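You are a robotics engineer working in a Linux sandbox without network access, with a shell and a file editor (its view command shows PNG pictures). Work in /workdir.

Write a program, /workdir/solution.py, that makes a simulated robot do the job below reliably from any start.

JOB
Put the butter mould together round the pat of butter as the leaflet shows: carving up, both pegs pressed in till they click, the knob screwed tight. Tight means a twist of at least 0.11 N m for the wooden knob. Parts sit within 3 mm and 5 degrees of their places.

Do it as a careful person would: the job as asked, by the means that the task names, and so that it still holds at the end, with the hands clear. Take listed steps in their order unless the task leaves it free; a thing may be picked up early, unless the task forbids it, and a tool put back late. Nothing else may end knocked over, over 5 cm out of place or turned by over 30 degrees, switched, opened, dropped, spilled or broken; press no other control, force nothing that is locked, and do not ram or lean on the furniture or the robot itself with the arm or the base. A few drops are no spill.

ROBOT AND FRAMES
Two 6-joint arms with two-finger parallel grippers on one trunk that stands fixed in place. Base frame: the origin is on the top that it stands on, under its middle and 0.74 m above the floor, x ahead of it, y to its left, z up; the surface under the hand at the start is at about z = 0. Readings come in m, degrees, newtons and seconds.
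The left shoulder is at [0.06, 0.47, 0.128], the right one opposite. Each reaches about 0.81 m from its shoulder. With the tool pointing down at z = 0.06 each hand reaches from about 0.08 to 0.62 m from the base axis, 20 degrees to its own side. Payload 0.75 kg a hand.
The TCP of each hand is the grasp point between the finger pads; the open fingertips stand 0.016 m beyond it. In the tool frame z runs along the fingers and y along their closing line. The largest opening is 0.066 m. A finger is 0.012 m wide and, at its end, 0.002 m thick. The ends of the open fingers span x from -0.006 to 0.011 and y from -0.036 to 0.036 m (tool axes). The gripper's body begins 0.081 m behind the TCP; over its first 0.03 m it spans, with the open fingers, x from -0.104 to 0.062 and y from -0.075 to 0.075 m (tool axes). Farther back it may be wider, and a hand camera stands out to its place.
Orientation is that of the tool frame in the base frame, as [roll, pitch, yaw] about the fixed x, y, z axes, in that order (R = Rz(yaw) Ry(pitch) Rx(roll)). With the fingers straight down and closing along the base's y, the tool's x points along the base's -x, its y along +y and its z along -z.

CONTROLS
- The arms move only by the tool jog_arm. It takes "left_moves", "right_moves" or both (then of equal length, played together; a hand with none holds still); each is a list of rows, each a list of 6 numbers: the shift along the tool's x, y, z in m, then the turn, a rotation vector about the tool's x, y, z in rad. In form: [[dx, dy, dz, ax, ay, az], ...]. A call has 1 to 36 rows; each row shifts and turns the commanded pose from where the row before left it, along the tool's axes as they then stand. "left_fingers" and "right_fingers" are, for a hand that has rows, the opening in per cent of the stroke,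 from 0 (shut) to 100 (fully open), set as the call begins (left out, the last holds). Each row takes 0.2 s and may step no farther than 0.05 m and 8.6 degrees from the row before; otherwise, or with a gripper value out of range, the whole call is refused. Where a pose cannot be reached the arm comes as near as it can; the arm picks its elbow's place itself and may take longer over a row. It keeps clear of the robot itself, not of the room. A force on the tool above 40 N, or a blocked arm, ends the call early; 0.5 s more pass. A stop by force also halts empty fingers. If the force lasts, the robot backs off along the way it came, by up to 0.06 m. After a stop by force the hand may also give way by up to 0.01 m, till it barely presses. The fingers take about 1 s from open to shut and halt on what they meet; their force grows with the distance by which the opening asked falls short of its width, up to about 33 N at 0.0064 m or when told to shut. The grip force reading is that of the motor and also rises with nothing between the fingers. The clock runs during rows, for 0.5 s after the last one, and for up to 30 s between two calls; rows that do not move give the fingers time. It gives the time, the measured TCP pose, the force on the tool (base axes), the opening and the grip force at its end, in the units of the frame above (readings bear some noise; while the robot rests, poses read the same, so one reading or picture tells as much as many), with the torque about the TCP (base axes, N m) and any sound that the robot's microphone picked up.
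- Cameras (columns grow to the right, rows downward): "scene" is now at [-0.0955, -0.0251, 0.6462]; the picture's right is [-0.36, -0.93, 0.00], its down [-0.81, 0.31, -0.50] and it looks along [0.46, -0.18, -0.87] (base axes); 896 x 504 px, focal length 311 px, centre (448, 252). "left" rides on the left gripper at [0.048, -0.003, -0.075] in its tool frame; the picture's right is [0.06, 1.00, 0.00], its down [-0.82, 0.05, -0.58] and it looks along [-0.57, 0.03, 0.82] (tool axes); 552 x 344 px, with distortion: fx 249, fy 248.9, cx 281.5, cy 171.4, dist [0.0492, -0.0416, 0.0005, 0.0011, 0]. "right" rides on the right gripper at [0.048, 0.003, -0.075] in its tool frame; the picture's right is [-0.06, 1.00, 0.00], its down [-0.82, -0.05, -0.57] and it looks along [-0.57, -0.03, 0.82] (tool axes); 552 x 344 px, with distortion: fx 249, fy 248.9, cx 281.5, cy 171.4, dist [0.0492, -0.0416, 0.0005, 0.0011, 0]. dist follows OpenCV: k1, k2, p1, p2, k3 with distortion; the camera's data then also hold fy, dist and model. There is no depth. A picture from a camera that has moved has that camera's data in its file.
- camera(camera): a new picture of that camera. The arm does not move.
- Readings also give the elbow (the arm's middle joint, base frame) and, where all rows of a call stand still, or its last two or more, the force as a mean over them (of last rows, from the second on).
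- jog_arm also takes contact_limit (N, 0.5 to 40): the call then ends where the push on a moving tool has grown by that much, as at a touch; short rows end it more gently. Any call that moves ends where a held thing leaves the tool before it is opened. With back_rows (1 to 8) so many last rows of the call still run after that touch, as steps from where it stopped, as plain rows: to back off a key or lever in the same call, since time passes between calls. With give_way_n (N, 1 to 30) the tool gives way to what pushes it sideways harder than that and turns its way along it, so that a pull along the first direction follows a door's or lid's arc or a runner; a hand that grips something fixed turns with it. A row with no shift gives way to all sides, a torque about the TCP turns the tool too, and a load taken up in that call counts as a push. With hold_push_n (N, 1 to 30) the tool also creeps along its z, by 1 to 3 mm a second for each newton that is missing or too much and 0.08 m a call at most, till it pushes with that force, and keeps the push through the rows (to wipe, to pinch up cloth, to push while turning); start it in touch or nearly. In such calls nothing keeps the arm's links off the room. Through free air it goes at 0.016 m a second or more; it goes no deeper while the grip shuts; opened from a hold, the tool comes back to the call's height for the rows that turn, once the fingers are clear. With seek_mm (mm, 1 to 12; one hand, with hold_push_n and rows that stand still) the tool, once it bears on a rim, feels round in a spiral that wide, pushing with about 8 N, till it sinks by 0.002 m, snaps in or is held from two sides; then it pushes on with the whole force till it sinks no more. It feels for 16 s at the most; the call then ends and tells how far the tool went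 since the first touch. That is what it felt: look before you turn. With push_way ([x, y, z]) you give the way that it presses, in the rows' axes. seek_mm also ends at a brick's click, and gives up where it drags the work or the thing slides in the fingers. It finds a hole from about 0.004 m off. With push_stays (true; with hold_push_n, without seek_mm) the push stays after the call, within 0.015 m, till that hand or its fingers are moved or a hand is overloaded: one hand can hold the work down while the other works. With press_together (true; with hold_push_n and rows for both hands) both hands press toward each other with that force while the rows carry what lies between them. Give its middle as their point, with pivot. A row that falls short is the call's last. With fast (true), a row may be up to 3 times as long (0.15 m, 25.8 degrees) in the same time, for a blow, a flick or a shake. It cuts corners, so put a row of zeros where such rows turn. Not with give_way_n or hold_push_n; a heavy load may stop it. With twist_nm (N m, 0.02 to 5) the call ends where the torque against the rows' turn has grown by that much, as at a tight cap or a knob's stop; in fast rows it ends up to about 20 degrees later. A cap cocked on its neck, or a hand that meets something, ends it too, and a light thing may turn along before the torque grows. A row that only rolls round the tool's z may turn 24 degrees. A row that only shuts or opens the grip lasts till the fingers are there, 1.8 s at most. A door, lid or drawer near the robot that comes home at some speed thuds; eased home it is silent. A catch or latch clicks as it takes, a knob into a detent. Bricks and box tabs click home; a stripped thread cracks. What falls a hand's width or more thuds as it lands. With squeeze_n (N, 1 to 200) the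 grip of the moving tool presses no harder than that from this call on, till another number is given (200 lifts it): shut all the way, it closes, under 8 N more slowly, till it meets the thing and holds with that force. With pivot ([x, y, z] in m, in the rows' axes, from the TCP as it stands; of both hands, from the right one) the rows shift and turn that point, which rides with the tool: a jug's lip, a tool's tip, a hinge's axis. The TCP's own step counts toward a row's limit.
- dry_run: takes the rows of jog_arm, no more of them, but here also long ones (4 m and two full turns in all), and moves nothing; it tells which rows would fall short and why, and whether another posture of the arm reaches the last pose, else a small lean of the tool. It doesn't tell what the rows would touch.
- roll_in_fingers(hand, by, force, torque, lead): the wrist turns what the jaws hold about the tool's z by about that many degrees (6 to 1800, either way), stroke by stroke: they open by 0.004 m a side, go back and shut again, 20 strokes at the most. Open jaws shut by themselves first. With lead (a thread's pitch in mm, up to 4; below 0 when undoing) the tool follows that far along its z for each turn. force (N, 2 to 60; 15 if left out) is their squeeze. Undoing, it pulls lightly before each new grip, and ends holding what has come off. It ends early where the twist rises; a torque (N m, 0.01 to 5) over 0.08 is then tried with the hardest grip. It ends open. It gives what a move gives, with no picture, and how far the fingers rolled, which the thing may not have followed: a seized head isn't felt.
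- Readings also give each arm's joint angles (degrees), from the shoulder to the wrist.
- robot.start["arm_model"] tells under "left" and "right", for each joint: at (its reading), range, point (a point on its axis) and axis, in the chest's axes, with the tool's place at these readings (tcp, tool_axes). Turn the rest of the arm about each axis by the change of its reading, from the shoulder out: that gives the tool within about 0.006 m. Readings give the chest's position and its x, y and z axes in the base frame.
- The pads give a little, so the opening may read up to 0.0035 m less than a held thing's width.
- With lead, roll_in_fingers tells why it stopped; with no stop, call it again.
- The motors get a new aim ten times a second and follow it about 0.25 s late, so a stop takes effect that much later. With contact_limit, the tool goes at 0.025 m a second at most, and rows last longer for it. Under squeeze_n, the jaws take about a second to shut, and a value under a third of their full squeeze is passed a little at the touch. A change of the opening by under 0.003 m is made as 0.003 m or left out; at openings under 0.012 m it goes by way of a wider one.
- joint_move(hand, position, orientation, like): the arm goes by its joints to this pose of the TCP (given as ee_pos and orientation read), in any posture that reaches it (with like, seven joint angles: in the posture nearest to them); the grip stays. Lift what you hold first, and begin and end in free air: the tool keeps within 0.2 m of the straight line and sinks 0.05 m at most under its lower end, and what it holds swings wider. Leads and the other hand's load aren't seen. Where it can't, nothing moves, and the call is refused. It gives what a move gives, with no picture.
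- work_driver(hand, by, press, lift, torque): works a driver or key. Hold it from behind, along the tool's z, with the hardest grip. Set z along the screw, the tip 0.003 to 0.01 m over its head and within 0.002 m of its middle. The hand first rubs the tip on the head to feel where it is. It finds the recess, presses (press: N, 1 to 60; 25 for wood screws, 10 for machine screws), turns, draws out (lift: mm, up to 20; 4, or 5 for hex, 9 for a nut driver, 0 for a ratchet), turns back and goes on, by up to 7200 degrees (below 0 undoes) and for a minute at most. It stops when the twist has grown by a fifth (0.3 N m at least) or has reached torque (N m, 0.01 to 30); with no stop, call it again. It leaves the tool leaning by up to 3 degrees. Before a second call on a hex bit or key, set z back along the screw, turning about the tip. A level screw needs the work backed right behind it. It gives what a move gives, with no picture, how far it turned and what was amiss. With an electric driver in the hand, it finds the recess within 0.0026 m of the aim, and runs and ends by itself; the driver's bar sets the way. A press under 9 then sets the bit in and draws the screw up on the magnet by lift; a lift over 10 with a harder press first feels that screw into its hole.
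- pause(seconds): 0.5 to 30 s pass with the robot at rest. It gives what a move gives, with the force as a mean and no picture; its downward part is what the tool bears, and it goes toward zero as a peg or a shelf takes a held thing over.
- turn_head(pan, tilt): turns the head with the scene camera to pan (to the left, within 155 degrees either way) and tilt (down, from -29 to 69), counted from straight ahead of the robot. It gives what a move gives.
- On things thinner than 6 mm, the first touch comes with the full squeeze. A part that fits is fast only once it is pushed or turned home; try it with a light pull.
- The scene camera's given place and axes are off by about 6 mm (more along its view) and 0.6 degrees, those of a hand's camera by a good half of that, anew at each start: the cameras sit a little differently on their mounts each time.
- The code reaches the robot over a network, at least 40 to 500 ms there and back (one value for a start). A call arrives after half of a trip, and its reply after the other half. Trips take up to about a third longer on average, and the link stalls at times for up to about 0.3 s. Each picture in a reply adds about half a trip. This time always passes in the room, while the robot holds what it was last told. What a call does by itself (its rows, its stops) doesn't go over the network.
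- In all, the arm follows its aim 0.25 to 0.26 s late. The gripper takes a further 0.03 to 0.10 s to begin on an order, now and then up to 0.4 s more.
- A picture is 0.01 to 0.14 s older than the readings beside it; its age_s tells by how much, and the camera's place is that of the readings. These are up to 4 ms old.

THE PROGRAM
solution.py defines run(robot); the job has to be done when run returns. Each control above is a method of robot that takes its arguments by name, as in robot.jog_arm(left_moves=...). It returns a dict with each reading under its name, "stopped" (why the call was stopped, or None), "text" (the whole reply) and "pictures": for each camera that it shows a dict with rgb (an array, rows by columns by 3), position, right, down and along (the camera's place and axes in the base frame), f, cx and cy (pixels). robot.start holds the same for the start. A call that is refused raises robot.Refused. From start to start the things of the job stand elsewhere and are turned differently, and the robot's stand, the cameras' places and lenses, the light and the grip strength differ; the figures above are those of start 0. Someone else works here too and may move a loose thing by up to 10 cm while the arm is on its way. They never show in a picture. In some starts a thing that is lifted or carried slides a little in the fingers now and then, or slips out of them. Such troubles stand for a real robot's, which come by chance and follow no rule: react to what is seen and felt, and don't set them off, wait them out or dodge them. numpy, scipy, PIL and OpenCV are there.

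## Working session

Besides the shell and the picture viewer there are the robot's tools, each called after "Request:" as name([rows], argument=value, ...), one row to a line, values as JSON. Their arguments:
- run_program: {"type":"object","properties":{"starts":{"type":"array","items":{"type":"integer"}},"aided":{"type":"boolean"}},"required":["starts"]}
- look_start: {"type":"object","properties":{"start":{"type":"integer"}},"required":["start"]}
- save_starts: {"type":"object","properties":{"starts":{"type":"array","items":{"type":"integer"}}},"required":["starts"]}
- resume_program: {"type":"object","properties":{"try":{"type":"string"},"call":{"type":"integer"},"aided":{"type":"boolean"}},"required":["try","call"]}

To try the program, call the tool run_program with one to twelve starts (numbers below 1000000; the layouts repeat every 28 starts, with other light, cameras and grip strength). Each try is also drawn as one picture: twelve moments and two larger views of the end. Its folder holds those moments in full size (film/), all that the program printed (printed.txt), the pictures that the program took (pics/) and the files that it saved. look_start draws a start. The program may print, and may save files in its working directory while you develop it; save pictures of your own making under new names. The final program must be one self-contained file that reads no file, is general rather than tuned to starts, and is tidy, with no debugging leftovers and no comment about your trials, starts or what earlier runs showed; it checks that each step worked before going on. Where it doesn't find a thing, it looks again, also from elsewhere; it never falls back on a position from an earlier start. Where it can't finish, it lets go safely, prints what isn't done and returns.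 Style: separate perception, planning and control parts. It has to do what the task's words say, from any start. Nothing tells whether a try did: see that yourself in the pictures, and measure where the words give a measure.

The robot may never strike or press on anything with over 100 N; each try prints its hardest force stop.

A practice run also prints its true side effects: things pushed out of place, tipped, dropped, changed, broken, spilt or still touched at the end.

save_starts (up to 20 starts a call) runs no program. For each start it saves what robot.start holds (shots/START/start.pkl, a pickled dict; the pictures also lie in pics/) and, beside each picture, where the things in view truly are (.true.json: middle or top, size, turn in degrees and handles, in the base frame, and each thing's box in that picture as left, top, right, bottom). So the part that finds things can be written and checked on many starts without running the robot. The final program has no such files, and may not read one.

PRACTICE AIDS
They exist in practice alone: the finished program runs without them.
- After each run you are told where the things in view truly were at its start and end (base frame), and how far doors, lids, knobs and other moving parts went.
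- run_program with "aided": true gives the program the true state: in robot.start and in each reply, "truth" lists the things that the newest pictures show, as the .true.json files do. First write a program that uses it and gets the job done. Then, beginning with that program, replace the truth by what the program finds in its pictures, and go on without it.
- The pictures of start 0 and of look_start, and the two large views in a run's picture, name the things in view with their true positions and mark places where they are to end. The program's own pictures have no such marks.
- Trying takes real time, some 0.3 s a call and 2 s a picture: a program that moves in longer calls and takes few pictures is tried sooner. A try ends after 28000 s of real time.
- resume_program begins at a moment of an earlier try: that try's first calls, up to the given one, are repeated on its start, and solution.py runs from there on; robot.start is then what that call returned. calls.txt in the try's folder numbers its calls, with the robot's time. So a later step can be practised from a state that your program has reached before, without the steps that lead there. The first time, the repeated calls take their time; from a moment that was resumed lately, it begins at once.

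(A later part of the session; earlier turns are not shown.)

```bash
cd /workdir; cat src/h_job.py
```

```text
class Mover:
    """Moves the arms about, takes parts, passes them on and lets them go."""

    def __init__(self, world, arms, observer, planner):
        self.world, self.arms, self.observer, self.planner = world, arms, observer, planner

    def go(self, arm, goal, **options):
        """Goes through free air; an idle arm that is in the way moves off first."""
        other, (points, room) = self.planner.other(arm), self.planner.load(arm)
        if not other.part and clearance(carry(goal, points), room, self.planner.beside(arm)) < 0.015:
            self.park(other)
        arm.follow(self.planner.path(arm, goal), **options)

    def park(self, arm):
        goal = frame(np.diag([-1.0, 1, -1]), [0.3, arm.kinematics.shoulder[1], 0.27])
        if apart(arm.tool, goal)[0] < 0.03:
            return
        if self.world.board is None:
            arm.anchor()
            arm.follow(np.linspace(arm.kinematics.solve(arm.tool), arm.kinematics.solve(goal), 10))
        else:
            self.go(arm, goal)

    def seek(self, part, survey):
        """Looks for a lost part from close by, where the scene's picture hints at it."""
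        spot, seeds = self.observer.hint(survey, part)
        pictures = []
        for arm, view in self.planner.lookouts(spot):
            self.park(self.planner.other(arm))
            self.go(arm, view, opening=FULL_OPENING)
            pictures.append(arm.look())
        for arm in self.arms:
            self.park(arm)
        if pictures:
            self.observer.search(part, spot, seeds, survey.picture, pictures)

    def aim(self, arm, part, grasp):
        tool = self.planner.pick(arm, part, grasp)[1]
        if tool is None:
            raise Trouble(f"the {part.kind} cannot be gripped as planned")
        return tool

    def approach(self, arm, part, grasp):
        """Brings the open fingers round a part; returns the pose that they were sent to."""
        self.go(arm, self.planner.view(arm, part.pose[:3, 3], self.aim(arm, part, grasp)), opening=grasp.opening)
        guesses = None if part.propped else rests_near(part.shape, part.pose, self.world.board)
        self.observer.spot(arm, part, 16 * MM, guesses)
        hold = inverse(part.pose) @ self.aim(arm, part, grasp)
        self.go(arm, backed(part.pose @ hold, 0.035))
        for back in (0.012, 0):
            self.observer.spot(arm, part, 6 * MM)
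            arm.settle(backed(part.pose @ hold, back), spread([1, 1, 2] if back else [0.8, 0.8, 1.2], 0.5), 3)
        return part.pose @ hold

    def shut(self, arm, part, grasp, tool, squeeze=FULL_SQUEEZE):
        """Shuts the fingers on the part; `tool` is the pose that they were sent to."""
        arm.part, arm.grip = part, inverse(arm.tool) @ part.pose
        arm.taken = Grasp(inverse(part.pose) @ tool @ inverse(grasp.skew), grasp.width)
        arm.fingers(0, squeeze_n=BUTTER_SQUEEZE if part.kind == "butter" else squeeze)
        dbg("shut", arm.opening / MM, "miss", difference(inverse(arm.grip), arm.taken.tool) / spread(1, 1))
        if not arm.holds():
            arm.part = None
            part.doubts += part.holder is None
            arm.fingers(grasp.opening)
            raise Trouble(f"the fingers did not close on the {part.kind} as they should")
        part.holder, part.doubts = arm, 0

    def fetch(self, arm, part, grasp):
        """Takes a part from where it lies and lifts it clear."""
        part.failed.append((arm, grasp))
        self.shut(arm, part, grasp, self.approach(arm, part, grasp))
        arm.reach(shifted(arm.tool, Z * (self.planner.lift_of(part, part.pose) + 0.01)))
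        part.propped = False
        if not arm.holds():
            raise Trouble(f"the {part.kind} did not stay in the fingers")
        part.failed.clear()
        self.observer.in_hand(arm)

    def let_go(self, arm):
        part = arm.part
        arm.trace([arm.tool])
        part.pose = arm.tool @ arm.grip
        arm.fingers(FULL_OPENING if part.kind == "butter" else arm.taken.release)
        part.holder = None if part.holder is arm else part.holder
        arm.part = None
        arm.reach(backed(arm.tool, 0.035))

    def recover(self, arm):
        """After a mishap: finds out whether the hand still holds its part, and draws it clear."""
        arm.wait(1.5)
        part = arm.part
        if part and not arm.holds():
            arm.part = None
            part.holder = next((other for other in self.arms if other.part is part), None)
            part.doubts = 2 * (part.holder is None)
        if arm.part and part.seat is not None:
            self.let_go(arm)
        elif arm.part:
            arm.reach(shifted(arm.tool, Z * self.planner.lift_of(part, arm.tool @ arm.grip)), 3 * MM)
            part.propped = False
        elif hand_clearance(arm.tool, arm.opening, self.planner.obstacles() + self.planner.beside(arm), 0.05) < 0.05:
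            arm.reach(backed(arm.tool, 0.035))

    def hand_over(self, giver, taker, grasp):
        part = giver.part
        pose = self.planner.meeting(giver, giver.grasp(), taker, grasp)[1]
        if pose is None:
            raise Trouble(f"the {part.kind} cannot be passed on")
        self.go(giver, pose @ inverse(giver.grip))
        self.observer.in_hand(giver, 8 * MM)
        part.pose = giver.tool @ giver.grip
        self.go(taker, backed(part.pose @ grasp.tool, 0.06), opening=grasp.opening + 6 * MM)
        for reach, back in ((12 * MM, 0.025), (5 * MM, 0)):
            self.observer.spot(taker, part, reach)
            taker.settle(backed(part.pose @ grasp.tool, back), spread(1.2, 0.5), 3)
        self.shut(taker, part, grasp, part.pose @ grasp.tool)
        self.let_go(giver)
        if not taker.holds():
            raise Trouble(f"the {part.kind} did not stay in the fingers")
        self.park(giver)
        self.observer.in_hand(taker, 6 * MM)

    def put_down(self, arm, stop):
        """Stands the held part on the table."""
        tool = self.planner.pick(arm, arm.part, arm.grasp(), stop)[1]
        stop = stop if tool is None else tool @ arm.grip
        self.go(arm, shifted(stop, Z * 0.025) @ inverse(arm.grip))
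        self.observer.in_hand(arm, 8 * MM)
        arm.reach(shifted(stop, -Z * 2 * MM) @ inverse(arm.grip), 3 * MM)
        dbg("put down", difference(arm.tool @ arm.grip, stop) / spread(1, 1))
        self.let_go(arm)

    def give_up(self, arm):
        """Sets down whatever the hand holds, on free ground if it gets there."""
        with contextlib.suppress(Trouble):
            stops = self.planner.free_spots(arm.part, (arm.tool @ arm.grip)[:3, :3])
            stop = next((stop for stop in stops if strain(arm, stop @ inverse(arm.grip)) < 6), None)
            if stop is not None:
                self.go(arm, shifted(stop, Z * 0.025) @ inverse(arm.grip))
        points, room = self.planner.load(arm)
        things, drop = self.planner.obstacles(), 0
        while clearance(carry(shifted(arm.tool, -Z * drop), points), 0 * room, things) > 0:
            drop += MM
        arm.reach(shifted(arm.tool, -Z * drop), 3 * MM)
        self.let_go(arm)


class Fitter:
    """Brings a held part into its place in the mould. Places are poses in the base's frame."""

    def __init__(self, world, observer, planner, mover):
        self.world, self.observer, self.planner, self.mover = world, observer, planner, mover

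    def standing(self, arm, place):
        """The held part's pose in its place's frame."""
        return inverse(self.world.base.pose @ place) @ arm.tool @ arm.grip

    def tool_for(self, arm, place, pose):
        return self.world.base.pose @ place @ pose @ inverse(arm.grip)

    def sight(self, arm, place, slack=3 * MM):
        if not arm.holds():
            raise Trouble(f"the {arm.part.kind} did not stay in the fingers")
        self.observer.sight(arm, self.planner.other(arm), slack)
        dbg("stands", difference(self.standing(arm, place), np.eye(4)) / spread(1, 1))
        return self.standing(arm, place)

    def hover(self, arm, seat):
        """Brings the held part over its seat and the free arm's camera to it; returns the part's place."""
        planner, part = self.planner, arm.part
        place = planner.put(arm, part, arm.grasp(), seat)[1]
        if place is None:
            raise Trouble(f"the {part.kind} cannot be put in as it is held")
        poses = [frame(position=Z * ENTRY[part.kind]), np.eye(4)]
        for mouth in MOUTHS[part.kind][:1]:
            poses[:0] = [mouth.pose(planner.corners(arm, inverse(arm.grip), place, mouth)[0][1], 0)]
        if part.kind == "knob":
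            poses += [at(0, 0, 0, yaw) for yaw in span(SWEEP, 35)]
        tools = [self.tool_for(arm, place, pose) for pose in poses]
        self.mover.go(arm, shifted(tools[0], Z * HOVER))
        self.mover.go(planner.other(arm), planner.watch(arm, tools), opening=FULL_OPENING)
        self.sight(arm, place, 12 * MM)
        return place

    def feed(self, arm, place, poses, step=1.5):
        """Takes the held part slowly through poses in its place's frame."""
        tools = [self.tool_for(arm, place, pose) for pose in poses]
        arm.trace([tool for a, b in zip(tools, tools[1:]) for tool in line(a, b, step * MM, 1.5 * DEG)])

    def enter(self, arm, place, mouth):
        """Feeds the held part into an opening, corner first."""
        signs = self.planner.corners(arm, inverse(arm.grip), place, mouth)[0][1]
        for dip, inset in ((2, 1), (2.4, 1.4), (2.4, 0.7), (3, 1), (1.5, 1.4), (3, 1.8)):
            arm.reach(self.tool_for(arm, place, mouth.pose(signs, -5 * MM, 1, -inset)), 3 * MM)
            self.sight(arm, place)
            for depth, within in ((-3, spread([1.2, 1.2, 1.5], 0.6)), (dip, spread([1.8, 1.8, 0.8], 1))):
                start = mouth.pose(signs, depth * MM, 1, -inset)
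                arm.settle(self.tool_for(arm, place, start), within, 3)
            for poses, corners in zip(mouth.way_in(signs, dip * MM), ([signs], mouth.choices)):
                self.feed(arm, place, [start] + poses)
                start, standing = poses[-1], self.sight(arm, place)
                sunk = min(mouth.sunk(corner, standing) for corner in corners)
                wanted = min(mouth.sunk(signs, start), mouth.deepest(arm.grip))
                dbg("sunk", sunk / MM, "of", wanted / MM)
                if sunk < max(0.45 * wanted, wanted - 4.5 * MM):
                    break
            else:
                return
            arm.trim = np.zeros(6)
            arm.reach(shifted(arm.tool, Z * (mouth.sunk(signs, standing) + 5 * MM)), 3 * MM)
        raise Trouble(f"the {arm.part.kind} finds no way in")

    def lay_on(self, arm, place):
        """Lowers the held part squarely on to its place."""
        arm.reach(self.tool_for(arm, place, at(0, 0, 8)), 3 * MM)
        self.sight(arm, place)
        arm.settle(self.tool_for(arm, place, at(0, 0, 5)), spread([0.6, 0.6, 1.5], 0.5))
        self.feed(arm, place, [at(0, 0, 5), at(0, 0, -1.5)], 1)

    def drop_into(self, arm, place, rim, depth, lift):
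        """Feeds the held peg straight into a hole; heights are over its place, in millimetres."""
        for x, y in [(0, 0), (0, 0), (1, 0), (-1, 0), (0, 1), (0, -1), (1, 1), (-1, -1)]:
            arm.reach(self.tool_for(arm, place, at(0, 0, rim + lift)), 3 * MM)
            self.sight(arm, place, 5 * MM)
            arm.settle(self.tool_for(arm, place, at(x, y, rim + 3.5)), spread([0.7, 0.7, 1.5], 0.5), 3)
            self.feed(arm, place, [at(x, y, rim + 3.5), at(x, y, rim - depth)])
            height = self.standing(arm, place)[2, 3] / MM
            dbg("peg", (x, y), difference(self.standing(arm, place), np.eye(4)) / spread(1, 1), arm.force)
            if height < rim - 0.45 * depth:
                return
        raise Trouble("the peg finds no way in")

    def press_home(self, arm, place):
        """Pushes on the peg's head with the shut fingertips till it clicks."""
        rotation, top = arm.tool[:3, :3], (self.world.base.pose @ place)[:3, 3]
        tips = np.array([FINGER_TIP, FINGER_HEEL]) * [1, 0, 1] @ rotation.T
        head = frame(rotation, top - np.average(tips, 0, np.exp((tips[:, 2].min() - tips[:, 2]) / (1.5 * MM))))
        for _ in range(3):
            if arm.clicked():
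                return
            arm.reach(shifted(head, Z * 0.025))
            arm.fingers(0)
            arm.settle(shifted(head, Z * 8 * MM), spread([1, 1, 1.5], 0.5))
            arm.reach(shifted(head, Z * 3.5 * MM), 2 * MM)
            for force in range(9, 31, 3):
                arm.press(shifted(head, Z * 3.5 * MM), [force - 4.5, force - 3, force - 1.5, force][2 * (force > 9):])
                dbg("press", force, arm.force, difference(arm.tool, head) / spread(1, 1), arm.heard)
                if arm.clicked():
                    break
            arm.reach(shifted(head, Z * 0.03))
        if not arm.clicked():
            raise Trouble("the peg does not click")

    def stroke(self, arm, place, height, start, end, orbit=0):
        """The tool poses that turn the knob from one angle to another, clockwise from above for a growing one."""
        angles = np.linspace(start, end, int(abs(end - start) / 8) + 2)[1:]
        return [self.tool_for(arm, place, at(orbit * np.cos(angle / 20), orbit * np.sin(angle / 20), height, -angle))
                for angle in angles]

    def catch_thread(self, arm, place):
        """Starts the held knob on its stud, and pulls lightly to see the plate come along."""
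        knob, plate, angle = arm.part, self.world.of_kind("plate")[0], 0
        for orbit in (0, 1.5, 2.5, 1.5):
            arm.trace(self.stroke(arm, place, 14, angle, -SWEEP))
            self.sight(arm, place)
            arm.settle(self.tool_for(arm, place, at(0, 0, 9, SWEEP)), spread([0.7, 0.7, 1.5], 0.5), 3)
            self.feed(arm, place, [at(0, 0, 9, SWEEP), at(0, 0, 4, SWEEP)], 1)
            arm.screw(self.stroke(arm, place, 3, -SWEEP, SWEEP, orbit), 1.5)
            knob.seat, angle = place, SWEEP
            arm.reach(self.tool_for(arm, place, at(0, 0, 14, -angle)), 2 * MM)
            dbg("lifted", difference(self.standing(arm, place), np.eye(4)) / spread(1, 1))
            if self.observer.risen(plate, 10 * MM):
                return self.feed(arm, place, [at(0, 0, 14, -angle), at(0, 0, 3, -angle)])
            knob.seat = None
        raise Trouble("the knob does not catch its thread")

    def spin(self, arm, place, height, idle):
        """Turns the knob for one stroke or till it is snug, which it returns; notes the twists of free turning."""
        for angle in range(-SWEEP, SWEEP, SWEEP // 2):
            if arm.screw(self.stroke(arm, place, height, angle, angle + SWEEP // 2), twist_nm=SNUG) or arm.twist > SNUG:
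                return True
            idle.append(arm.twist)
        return False

    def wrench(self, arm, place, height, idle):
        """Turns the snug knob on in small steps, till it has twice taken a tight twist; returns the twists."""
        twists = [0, 0]
        for angle in range(-SWEEP, 48 - SWEEP, 6):
            if sorted(twists)[-2] < TIGHT:
                arm.screw(self.stroke(arm, place, height, angle, angle + 6))
                twists.append(arm.twist - np.median(idle))
        dbg("twists", np.array(twists), "idle", np.array(idle))
        return sorted(twists)

    def tighten(self):
        """Screws the started knob down stroke by stroke, till it is tight."""
        knob, grasp = self.world.of_kind("knob")[0], grasps_of("knob")[0]
        arm = min(self.planner.arms, key=lambda arm: self.planner.pick(arm, knob, grasp)[0])
        self.mover.park(self.planner.other(arm))
        tool = self.mover.approach(arm, knob, grasp)
        place = inverse(self.world.base.pose) @ tool @ inverse(grasp.tool)
        proud = np.clip((place[2, 3] - knob.seat[2, 3]) / MM, 0, 5)
        squeeze, idle, snug = SCREWING_SQUEEZE, [0.04], False
        for count in range(16):
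            arm.grip, height = inverse(grasp.tool), -min(0.85 * count, proud)
            arm.fingers(grasp.width + 9 * MM)
            angle = -np.arctan2(*self.standing(arm, place)[1::-1, 0]) / DEG
            arm.trace(self.stroke(arm, place, height, angle, -SWEEP))
            self.mover.shut(arm, knob, grasp, tool, squeeze)
            arm.grip = inverse(grasp.tool)
            dbg("stroke", count, snug, angle, proud, arm.opening / MM, self.standing(arm, place)[:3, 3] / MM)
            if not snug:
                snug = self.spin(arm, place, height, idle)
                continue
            twists = self.wrench(arm, place, height, idle)
            if twists[-2] >= TIGHT:
                self.mover.let_go(arm)
                return self.check(arm, knob, knob.seat)
            snug = twists[-3] > SNUG / 2
            squeeze = FULL_SQUEEZE if snug else squeeze
        raise Trouble("the knob does not get tight")

    def check(self, arm, part, place):
        """Makes sure that a part that has been let go sits in its place, looking from afar if need be."""
        for again in (False, True):
            if again:
                self.mover.go(arm, self.planner.view(arm, part.pose[:3, 3]), opening=FULL_OPENING)
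            try:
                part.pose = self.observer.inspect(arm, self.planner.other(arm), part, place)
            except Trouble:
                continue
            seat = inverse(self.world.base.pose) @ part.pose
            corners = box_points(part.shape.bounds, 1)[1::2]
            miss = np.abs(carry(seat, corners) - carry(place, corners)).max(0)
            dbg("SEATED", part.kind, difference(seat, place) / spread(1, 1), miss / MM)
            if np.all(miss < np.array(SEATED.get(part.kind, (3, 3, 3.5))) * MM):
                part.seat = seat if part.kind == "butter" else place
                part.pose = self.world.base.pose @ part.seat
                return
        raise Trouble(f"the {part.kind} does not sit in its place")

    def fit(self, arm, seat):
        part = arm.part
        place = self.hover(arm, seat)
        arm.heard = ""
        for mouth in MOUTHS[part.kind]:
            self.enter(arm, place, mouth)
        if part.kind == "end":
            arm.reach(self.tool_for(arm, place, frame(position=Z * LET_GO["end"])), 3 * MM)
        elif part.kind == "butter":
            self.lay_on(arm, place)
        elif part.kind == "peg":
            self.drop_into(arm, place, 81, 8, 6)
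            self.drop_into(arm, place, 13, 10, 32)
        elif part.kind == "knob":
            self.catch_thread(arm, place)
        part.propped = True
        self.mover.let_go(arm)
        if part.kind == "peg":
            self.press_home(arm, place)
        if part.kind != "knob":
            self.check(arm, part, place)


class Job:
    """Takes the steps of the leaflet in turn."""

    STEPS = ["block", "butter", "side", "side", "end", "end", "yoke", "yoke", "peg", "peg", "plate", "knob"]
    ATTEMPTS = 5

    # Tilt, lean and spin of the hand for the views that calibrate an arm.
    CALIBRATION_VIEWS = [(15, 0, 0), (35, -20, 50), (5, 20, 110), (30, 22, -50), (10, -22, -110), (45, 0, 0),
                         (0, 0, 50), (25, 0, -25)]

    def __init__(self, robot):
        self.robot, self.world = robot, World()
        self.arms = [Arm(robot, "left"), Arm(robot, "right")]
        self.observer, self.planner = Observer(self.world, self.arms), Planner(self.world, self.arms)
        self.mover = Mover(self.world, self.arms, self.observer, self.planner)
        self.fitter = Fitter(self.world, self.observer, self.planner, self.mover)

    def survey(self):
        """Looks over the table, from other places too as long as a part is missing; returns the first look."""
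        for arm in self.arms:
            self.mover.park(arm)
        surveys = []
        for pan in (0, 25, -25):
            self.robot.turn_head(pan=pan, tilt=58)
            surveys.append(self.observer.scene(self.robot.camera(camera="scene")["pictures"]["scene"]))
            self.observer.take_stock(surveys[-1])
            if all(part.pose is not None or part.doubts > 1 for part in self.world.parts):
                break
        return surveys[0]

    def locate(self, kind):
        """Finds out where the parts lie, and returns those of this kind that are still to be seated."""
        survey, parts = self.survey(), [part for part in self.world.of_kind(kind) if part.seat is None]
        for part in self.world.loose():
            if part.pose is None and (part in parts or not part.sought):
                self.mover.seek(part, survey)
        if any(part.pose is None and len(part.sought) < 2 for part in parts) or all(p.pose is None for p in parts):
            raise Trouble(f"the {kind} is nowhere to be seen")
        parts = [part for part in parts if part.pose is not None]
        for part in parts:
            part.backdrop = Backdrop(survey.picture, part)
        return parts

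    def calibrate(self):
        """Learns each arm's errors from views of the base, which must stay where it is meanwhile."""
        world, start = self.world, self.robot.start
        for arm in self.arms:
            self.mover.park(arm)
            arm.calibration = Calibration(arm.name, arm.kinematics)
        world.forget()
        self.survey()
        if world.base.pose is None:
            raise Trouble("the base is nowhere to be seen")
        surveyed = world.base.pose = levelled(world.base.pose, BASE_TOP)
        for arm in self.arms:
            arm.calibration.fit_mount(start["pictures"][arm.name], start[arm.name + "_opening"])
            for view in self.CALIBRATION_VIEWS:
                goal = aimed(arm, world.base.pose[:3, 3], *view, 0.26)
                if strain(arm, goal) < 6 and len(arm.calibration.views) < 6:
                    self.mover.go(arm, goal)
                    self.observer.calibration_view(arm, surveyed)
            self.mover.park(arm)
        calibrated = world.base.pose
        world.move_all(calibrated @ inverse(surveyed))
        self.survey()
        if world.base.pose is not calibrated or min(len(arm.calibration.views) for arm in self.arms) < 3:
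            raise Trouble("the hands' cameras do not see the base where it was")

    def take(self, kind):
        """Gets a part into the hand that will seat it; returns that arm and the seat."""
        for _ in range(3):
            parts = [arm.part for arm in self.arms if arm.part]
            if parts and self.world.base.doubts:
                self.survey()
            route = self.planner.route(parts or self.locate(kind), self.world.open_seats(kind))
            dbg("ROUTE", kind, route.cost, *[f"{a.name} {g.tool[2, 2]:.2f}" for a, g in route.holds], route.stop is not None)
            arm, grasp = route.holds[0]
            if not arm.part:
                self.mover.fetch(arm, route.part, grasp)
            for taker, grasp in route.holds[1:]:
                self.mover.hand_over(arm, taker, grasp)
                arm = taker
            if route.stop is None:
                return arm, route.seat
            self.mover.put_down(arm, route.stop)
        raise Trouble(f"the {kind} does not get any nearer to its place")

    def seat(self, kind):
        if self.world.open_seats(kind):
            self.fitter.fit(*self.take(kind))
        if kind == "knob":
            self.fitter.tighten()

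    def persist(self, action, *arguments):
        """Does something, and after a mishap takes it up afresh."""
        for attempt in range(self.ATTEMPTS):
            try:
                for arm in self.arms if attempt else ():
                    self.mover.recover(arm)
                return action(*arguments)
            except (Trouble, self.robot.Refused) as trouble:
                print(f"Mishap: {trouble}.")
                dbg("MISHAP", trouble)
        raise Trouble("too many mishaps")

    def clear_hands(self):
        for arm in self.arms:
            with contextlib.suppress(Trouble, self.robot.Refused):
                self.mover.recover(arm)
                if arm.part:
                    self.mover.give_up(arm)
                self.mover.park(arm)

    def work(self):
        left = list(self.STEPS)
        with contextlib.suppress(Trouble):
            self.persist(self.calibrate)
            while left:
                self.persist(self.seat, left[0])
                dbg("DONE", left[0])
                left.pop(0)
        self.clear_hands()
        print(f"Not done: {', '.join(left)}." if left else "The mould is together and its knob is tight.")


def run(robot):
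    Job(robot).work()
```

```bash
cd /workdir; sed -n 1,290p src/f_planning.py
```

```text
# ======================================================================
# Planning
# ======================================================================

# Ways to grip: a point on the surface, the way in, the closing line, the width, how deep the
# fingertips go, how far the grip may shift along the edge and in what steps, and the largest lean.
GRIPS = {
    "block": [((0, 0, 0), -Z, Y, 59, 7, 36, 12, 50)],
    "butter": [((0, 0, 0), -Z, Y, 54, 21, 16, 8, 60)],
    "side": [((0, 0, 0), -Z, Y, 12, 9.5, 36, 18, 60)],
    "end": [((0, 0, 0), -Z, X, 8, 10.5, 22, 11, 60)],
    "yoke": [((0, 0, 0), -Z, X, 16, 11, 30, 15, 60)]
    + [((8 * face, 0, -7), -face * X, Z, 14, 12, 28, 14, 40) for face in (1, -1)]
    + [((8 * face, 48 * leg, -27), -face * X, Y, 10, 12, 0, 1, 30) for face in (1, -1) for leg in (1, -1)],
    "peg": [((0, 0, 0), -Z, Y, 18, 14, 0, 1, 60)],
    "plate": [((0, 0, 0), -Z, Y, 58, 6.5, 36, 12, 50)],
    "knob": [((0, 0, 0), -Z, Y, 32, 15, 0, 1, 60)],
}

# The boxes by which a part that has come to lie awkwardly may be gripped from any side.
BODIES = {**{kind: SHAPES[kind].bounds for kind in ("block", "butter", "end", "plate")},
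          "side": box(-90, 90, -6, 6, -62, 0), "yoke": box(-8, 8, -53, 53, -14, 0),
          "peg": box(-4, 4, -4, 4, -85, -15), "knob": box(-16, 16, -16, 16, -24, 0)}


class Mouth:
    """An opening without a lead-in, which a part enters corner first.

    The part comes leaning, so that one corner is lowest. That corner dips into the opening well inside
    its rim, slides against the walls and stays there while the part sinks and comes upright.
    """

    def __init__(self, height, depth, corner, lean, inset, beyond, sides=(1, -1)):
        self.height, self.depth, self.corner = height * MM, depth * MM, np.array(corner) * MM
        self.lean, self.inset, self.beyond = np.array(lean) * DEG, np.array(inset) * MM, np.array(beyond) * MM
        self.choices = list(itertools.product((1, -1) if lean[1] else [1], sides if lean[0] else [1]))

    def pose(self, signs, depth, lean=1, pressed=-1):
        """The part's pose in its seat's frame, with the chosen corner so far below the rim.

        `pressed` is -1 with the corner at its inset from the walls, and 1 with the corner aimed beyond them.
        """
        corner = self.corner * [*signs, 1]
        rotation = turn(self.lean * [-signs[1], signs[0], signs[0] * signs[1]] * lean)
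        aside = pressed * (self.beyond if pressed > 0 else self.inset)
        return frame(rotation, corner + np.r_[aside * signs, self.height - depth] - rotation @ corner)

    def way_in(self, signs, dip):
        """The poses that catch the dipped corner at the walls, and those that then take the part down."""
        caught = min(dip + 3 * MM, 0.7 * self.depth)
        return ([self.pose(signs, dip, 1, 1), self.pose(signs, caught, 0.8, 0.85)],
                [self.pose(signs, (caught + self.depth) / 2, 0.3, 0.5), self.pose(signs, self.depth, 0, 0)])

    def deepest(self, grip):
        """How deep the part can go before it is seated, or before fingers that hold it so meet the rim."""
        tips = carry(inverse(grip), np.array([FINGER_TIP, FINGER_HEEL]))
        return min(self.height, tips[:, 2].min() - self.corner[2]) if self.corner.all() else self.height

    def sunk(self, signs, pose):
        """How far below the rim the corner is, with the part at this pose in its seat's frame."""
        return self.height + self.corner[2] - carry(pose, self.corner[None] * [*signs, 1])[0, 2]


# The openings on each part's way into its seat: the height over the seat at which the part meets the rim, how
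# deep it then goes, its corner, its lean, the corner's inset from the walls and how far beyond them it is aimed.
MOUTHS = {
    "block": [Mouth(4, 5.5, (49.5, 29.5, -12), (4, 2.5, 0), (3, 3), (2.5, 2.5))],
    "butter": [],
    "side": [Mouth(10, 9.5, (30, 4, -72), (18, 3, 1), (3, 3), (3, 3), sides=[-1])],
    "end": [Mouth(62, 14, (4, 34.5, -62), (4, 18, -1.3), (2.5, 2.2), (2.5, 1.5))],
    "yoke": [Mouth(20, 7, (0, 43, -34), (9, 0, 0), (0, -3), (0, -3)),
             Mouth(8, 9.5, (8, 0, -14), (0, 10, 0), (2.5, 0), (2.5, 0))],
    "peg": [],
    "plate": [Mouth(14, 5, (49, 29, -12), (4, 2.5, 0), (2.5, 2.5), (1.5, 1.5))],
    "knob": [],
}

# How far above its seat a part is clear of the mould, and how much higher it waits.
ENTRY = {"butter": 0, "peg": 81 * MM, "knob": 6 * MM, **{kind: ways[0].height for kind, ways in MOUTHS.items() if ways}}
HOVER = 16 * MM

# How far a part rises out of its rack, and how far above its seat it is let go.
RISE = {"end": 0.03, "peg": 0.05}
LET_GO = {"end": 2.5 * MM, "plate": 9 * MM, "peg": 4.5 * MM}

# How far a seated part's upper corners may be seen off their places, where that is not as for the boards.
SEATED = {"block": (3, 3, 2.5), "butter": (2.5, 2.5, 4.5), "peg": (4, 4, 4), "plate": (5, 5, 10),
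          "knob": (5, 5, 5.5)}

# How far the hand turns either way from the middle of a screwing stroke, in degrees.
SWEEP = 140

RELAY_COST, HANDOVER_COST, FAILURE_COST = 8, 12, 2

# How far a hand's camera looks aside from the fingers' line to see just past their tips.
SIGHT = 21 * DEG


class Grasp:
    """The tool's pose in a part's frame, the part's width between the fingers and how wide they come.

    `caution` is the share of its usual room that the hand must have; by `skew` it comes turned about its pads.
    """

    def __init__(self, tool, width, gap=14 * MM, cost=0.0, caution=1.0, skew=(0, 0, 0)):
        self.tool, self.width, self.cost, self.caution = tool, width, cost, caution
        self.skew = frame(turn(skew), PADS - turn(skew) @ PADS)
        self.opening = min(FULL_OPENING, width + gap)
        self.release = min(FULL_OPENING, width + 6 * MM)


class Route:
    """The (arm, grasp) pairs that hold a part in turn, to its seat or to a stop on the table."""

    def __init__(self, cost=np.inf, part=None, seat=None, holds=(), stop=None):
        self.cost, self.part, self.seat, self.holds, self.stop = cost, part, seat, holds, stop

    def __lt__(self, other):
        return self.cost < other.cost


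def first(items):
    return items[0]


def grasp_by(kind, grip, shift, lean, side, price=0, share=1, gap=14, caution=1, skew=(0, 0, 0)):
    """A grasp by one of the ways to grip; `share` is the share of the usual depth that the fingertips go."""
    point, way, closing, width, depth, _, step, _ = grip
    z = turn(closing * lean) @ way
    rotation = np.array([np.cross(side * closing, z), side * closing, z]).T
    deep = share * depth - 3 * abs(np.sin(lean))
    tip = point + np.cross(closing, way) * shift + way * deep + (z - way * np.cos(lean)) * min(5, deep / 2)
    tool = frame(rotation, tip * MM - rotation @ (FINGER_END * [kind != "knob", 1, 1]))
    price += (lean / (35 * DEG)) ** 2 + (shift / (1.1 * step)) ** 2 + (kind == "yoke") * abs(point[1]) / 12
    return Grasp(tool, width * MM, gap * MM, price, caution, skew)


@functools.lru_cache(None)
def grasps_of(kind):
    """The usual grasps of a kind of part, the best first."""
    found = [grasp_by(kind, grip, shift, lean, side) for grip in GRIPS[kind] for shift in span(*grip[5:7])
             for lean in span(grip[7], 10) * DEG for side in (1, -1)]
    return sorted(found, key=lambda grasp: grasp.cost)


def grips_round(bounds):
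    """The ways to grip a box from every side."""
    middle, size = bounds.mean(0) / MM, np.ptp(bounds, axis=0) / MM
    for (way, closing, along), sign in itertools.product(itertools.permutations(range(3)), (1, -1)):
        if size[closing] * MM < FULL_OPENING - 3 * MM:
            reach = np.clip(size[along] / 2 - 10, 0, 56)
            yield (middle - sign * EYE[way] * size[way] / 2, sign * EYE[way], EYE[closing], size[closing],
                   min(size[way] - 2, 14), reach, reach / 2 + 1, 55)


@functools.lru_cache(None)
def odd_grasps_of(kind):
    """A random choice of grasps for awkward places: from any side, shallow, narrow, skewed or close to other things."""
    chance, found = np.random.default_rng(0), []
    for grips, price in ((GRIPS[kind], 1), (list(grips_round(BODIES[kind])), 2)):
        for k in range(2500):
            grip = grips[k % len(grips)]
            shift, lean, twist, roll = chance.uniform(-1, 1, 4) * [grip[5], grip[7], 8, 6]
            shallow, narrow, bold, skewed = chance.random(4) * (chance.random(4) < 0.6)
            cost = price + 4 * shallow ** 2 + 2 * narrow + 7 * bold + skewed ** 2 * (twist ** 2 + roll ** 2) / 16
            found.append(grasp_by(kind, grip, shift, lean * DEG, chance.choice((1, -1)), cost, 1 - 0.45 * shallow,
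                                  14 - 7 * narrow, 1 - bold, skewed * np.array([roll, 0, twist]) * DEG))
    return grasps_of(kind) + found


def clearance(points, room, things, far=0.03):
    """The least room that the points have to spare from the things."""
    least = far
    for shape, pose in things:
        local = (points - pose[:3, 3]) @ pose[:3, :3]
        near = ((local > shape.bounds[0] - far) & (local < shape.bounds[1] + far)).all(1)
        if near.any():
            least = min(least, (box_distance(local[near], shape.boxes) - room[near]).min())
    return least


def hand_clearance(tool, opening, things, far=0.03, caution=1.0):
    _, points, room = hand_model(round(opening, 3))
    return clearance(carry(tool, points), caution * room, things, far)


def arm_at(arm, tool, opening):
    """The hand and the forearm as things that are in the way."""
    elbow, wrist, _ = arm.kinematics.chain(arm.kinematics.solve(tool))
    along = unit(elbow - wrist)
    across = unit(np.cross(along, Z))
    return [hand_at(tool, opening), (FOREARM, frame(np.array([along, across, np.cross(along, across)]).T, wrist))]


def backed(tool, distance):
    return shifted(tool, -tool[:3, 2] * distance)


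def strain(arm, tool):
    """A cost for the arm's posture at this pose: high when stretched or twisted, infinite out of reach."""
    q = arm.calibration.read_angles(arm.kinematics.solve(tool))
    if not (arm.kinematics.within_limits(q) and arm.kinematics.solve(tool)[2] > Kinematics.LOW[2]):
        return np.inf
    shoulder, elbow, forearm, wrist, roll = q[1:] / DEG
    beyond = [(shoulder - 60) / 4, (60 - elbow) / 25, (46 - elbow) / 6, (35 - wrist) / 15, (wrist - 112) / 4]
    return (np.maximum(beyond, 0) ** 2).sum() + (forearm / 70) ** 2 + (roll / 200) ** 2


def crowding(room):
    return np.inf if room < 0.5 * MM else (2 * MM / room) ** 1.5


def aimed(arm, target, tilt, lean, spin, distance):
    """A tool pose whose camera looks at the target past the fingertips; angles from the arm's own line."""
    toward = target - arm.kinematics.shoulder
    rotation = (turn(Z * np.arctan2(toward[1], toward[0])) @ turn(-Y * tilt * DEG) @ turn(X * lean * DEG)
                @ np.diag([-1.0, 1, -1]) @ turn(Z * spin * DEG))
    return looking(arm, rotation, target, distance)


def looking(arm, rotation, target, distance):
    sight = arm.calibration.mount[:3, 3] + distance * turn(-Y * SIGHT) @ Z
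    return frame(rotation, target - rotation @ sight)


def travel(q, other):
    """About how far the hand moves between two postures."""
    return np.abs(q - other) @ [0.6, 0.6, 0.5, 0.25, 0.25, 0.12]


def postures_between(q, other):
    return list(np.linspace(q, other, int(travel(q, other) / 0.015) + 2)[1:-1])


def detour(start, end, free):
    """Postures round what blocks the straight way, from random trees that grow at both ends; None if there are none."""
    chance, trees = np.random.default_rng(0), ([[start]], [[end]])

    def linked(q, other):
        return all(map(free, postures_between(q, other)))

    for k in range(600):
        grown, other = trees[k % 2], trees[1 - k % 2]
        aim = start + (end - start) * chance.random() + chance.normal(size=6) * [15, 15, 20, 30, 25, 40] * DEG
        branch = min(grown, key=lambda b: travel(b[-1], aim))
        q = branch[-1] + (aim - branch[-1]) * min(1, 0.15 / travel(branch[-1], aim))
        if free(q) and linked(branch[-1], q):
            grown.append(branch + [q])
            across = min(other, key=lambda b: travel(b[-1], q))
            if linked(q, across[-1]):
                corners, path = (grown[-1] + across[::-1])[::1 - 2 * (k % 2)], [start]
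                while len(corners) > 1:
                    skip = next(n for n in range(len(corners) - 1, 0, -1) if n == 1 or linked(corners[0], corners[n]))
                    path += postures_between(corners[0], corners[skip]) + [corners[skip]]
                    corners = corners[skip:]
                return path
    return None


def doubt(information, arms):
    """How unsure a fit with this information leaves the points at the ends of the arms, above all in height."""
    covariance = np.linalg.inv(information + weights(spread([2, 2, 4], 2)))
    return np.sqrt(np.mean([np.diag(lever(arm) @ covariance @ lever(arm).T)[:3] @ [1, 1, 3] for arm in arms]))


class Planner:
    """Chooses arms, grasps and paths."""

    def __init__(self, world, arms):
        self.world, self.arms = world, arms

    def other(self, arm):
        return self.arms[arm is self.arms[0]]

    def obstacles(self, *but):
        return self.world.things(*but) + [TABLE, STANDS]

    def beside(self, arm):
        """The other arm and what it holds."""
        other = self.other(arm)
        held = [(other.part.shape, other.tool @ other.grip)] if other.part else []
        return arm_at(other, other.tool, other.opening) + held

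    # ---- paths

    def load(self, arm, opening=None):
        """Points of the hand and of what it holds, in the tool's frame, with the room they need."""
        _, points, room = hand_model(round(arm.opening if opening is None else opening, 3))
```

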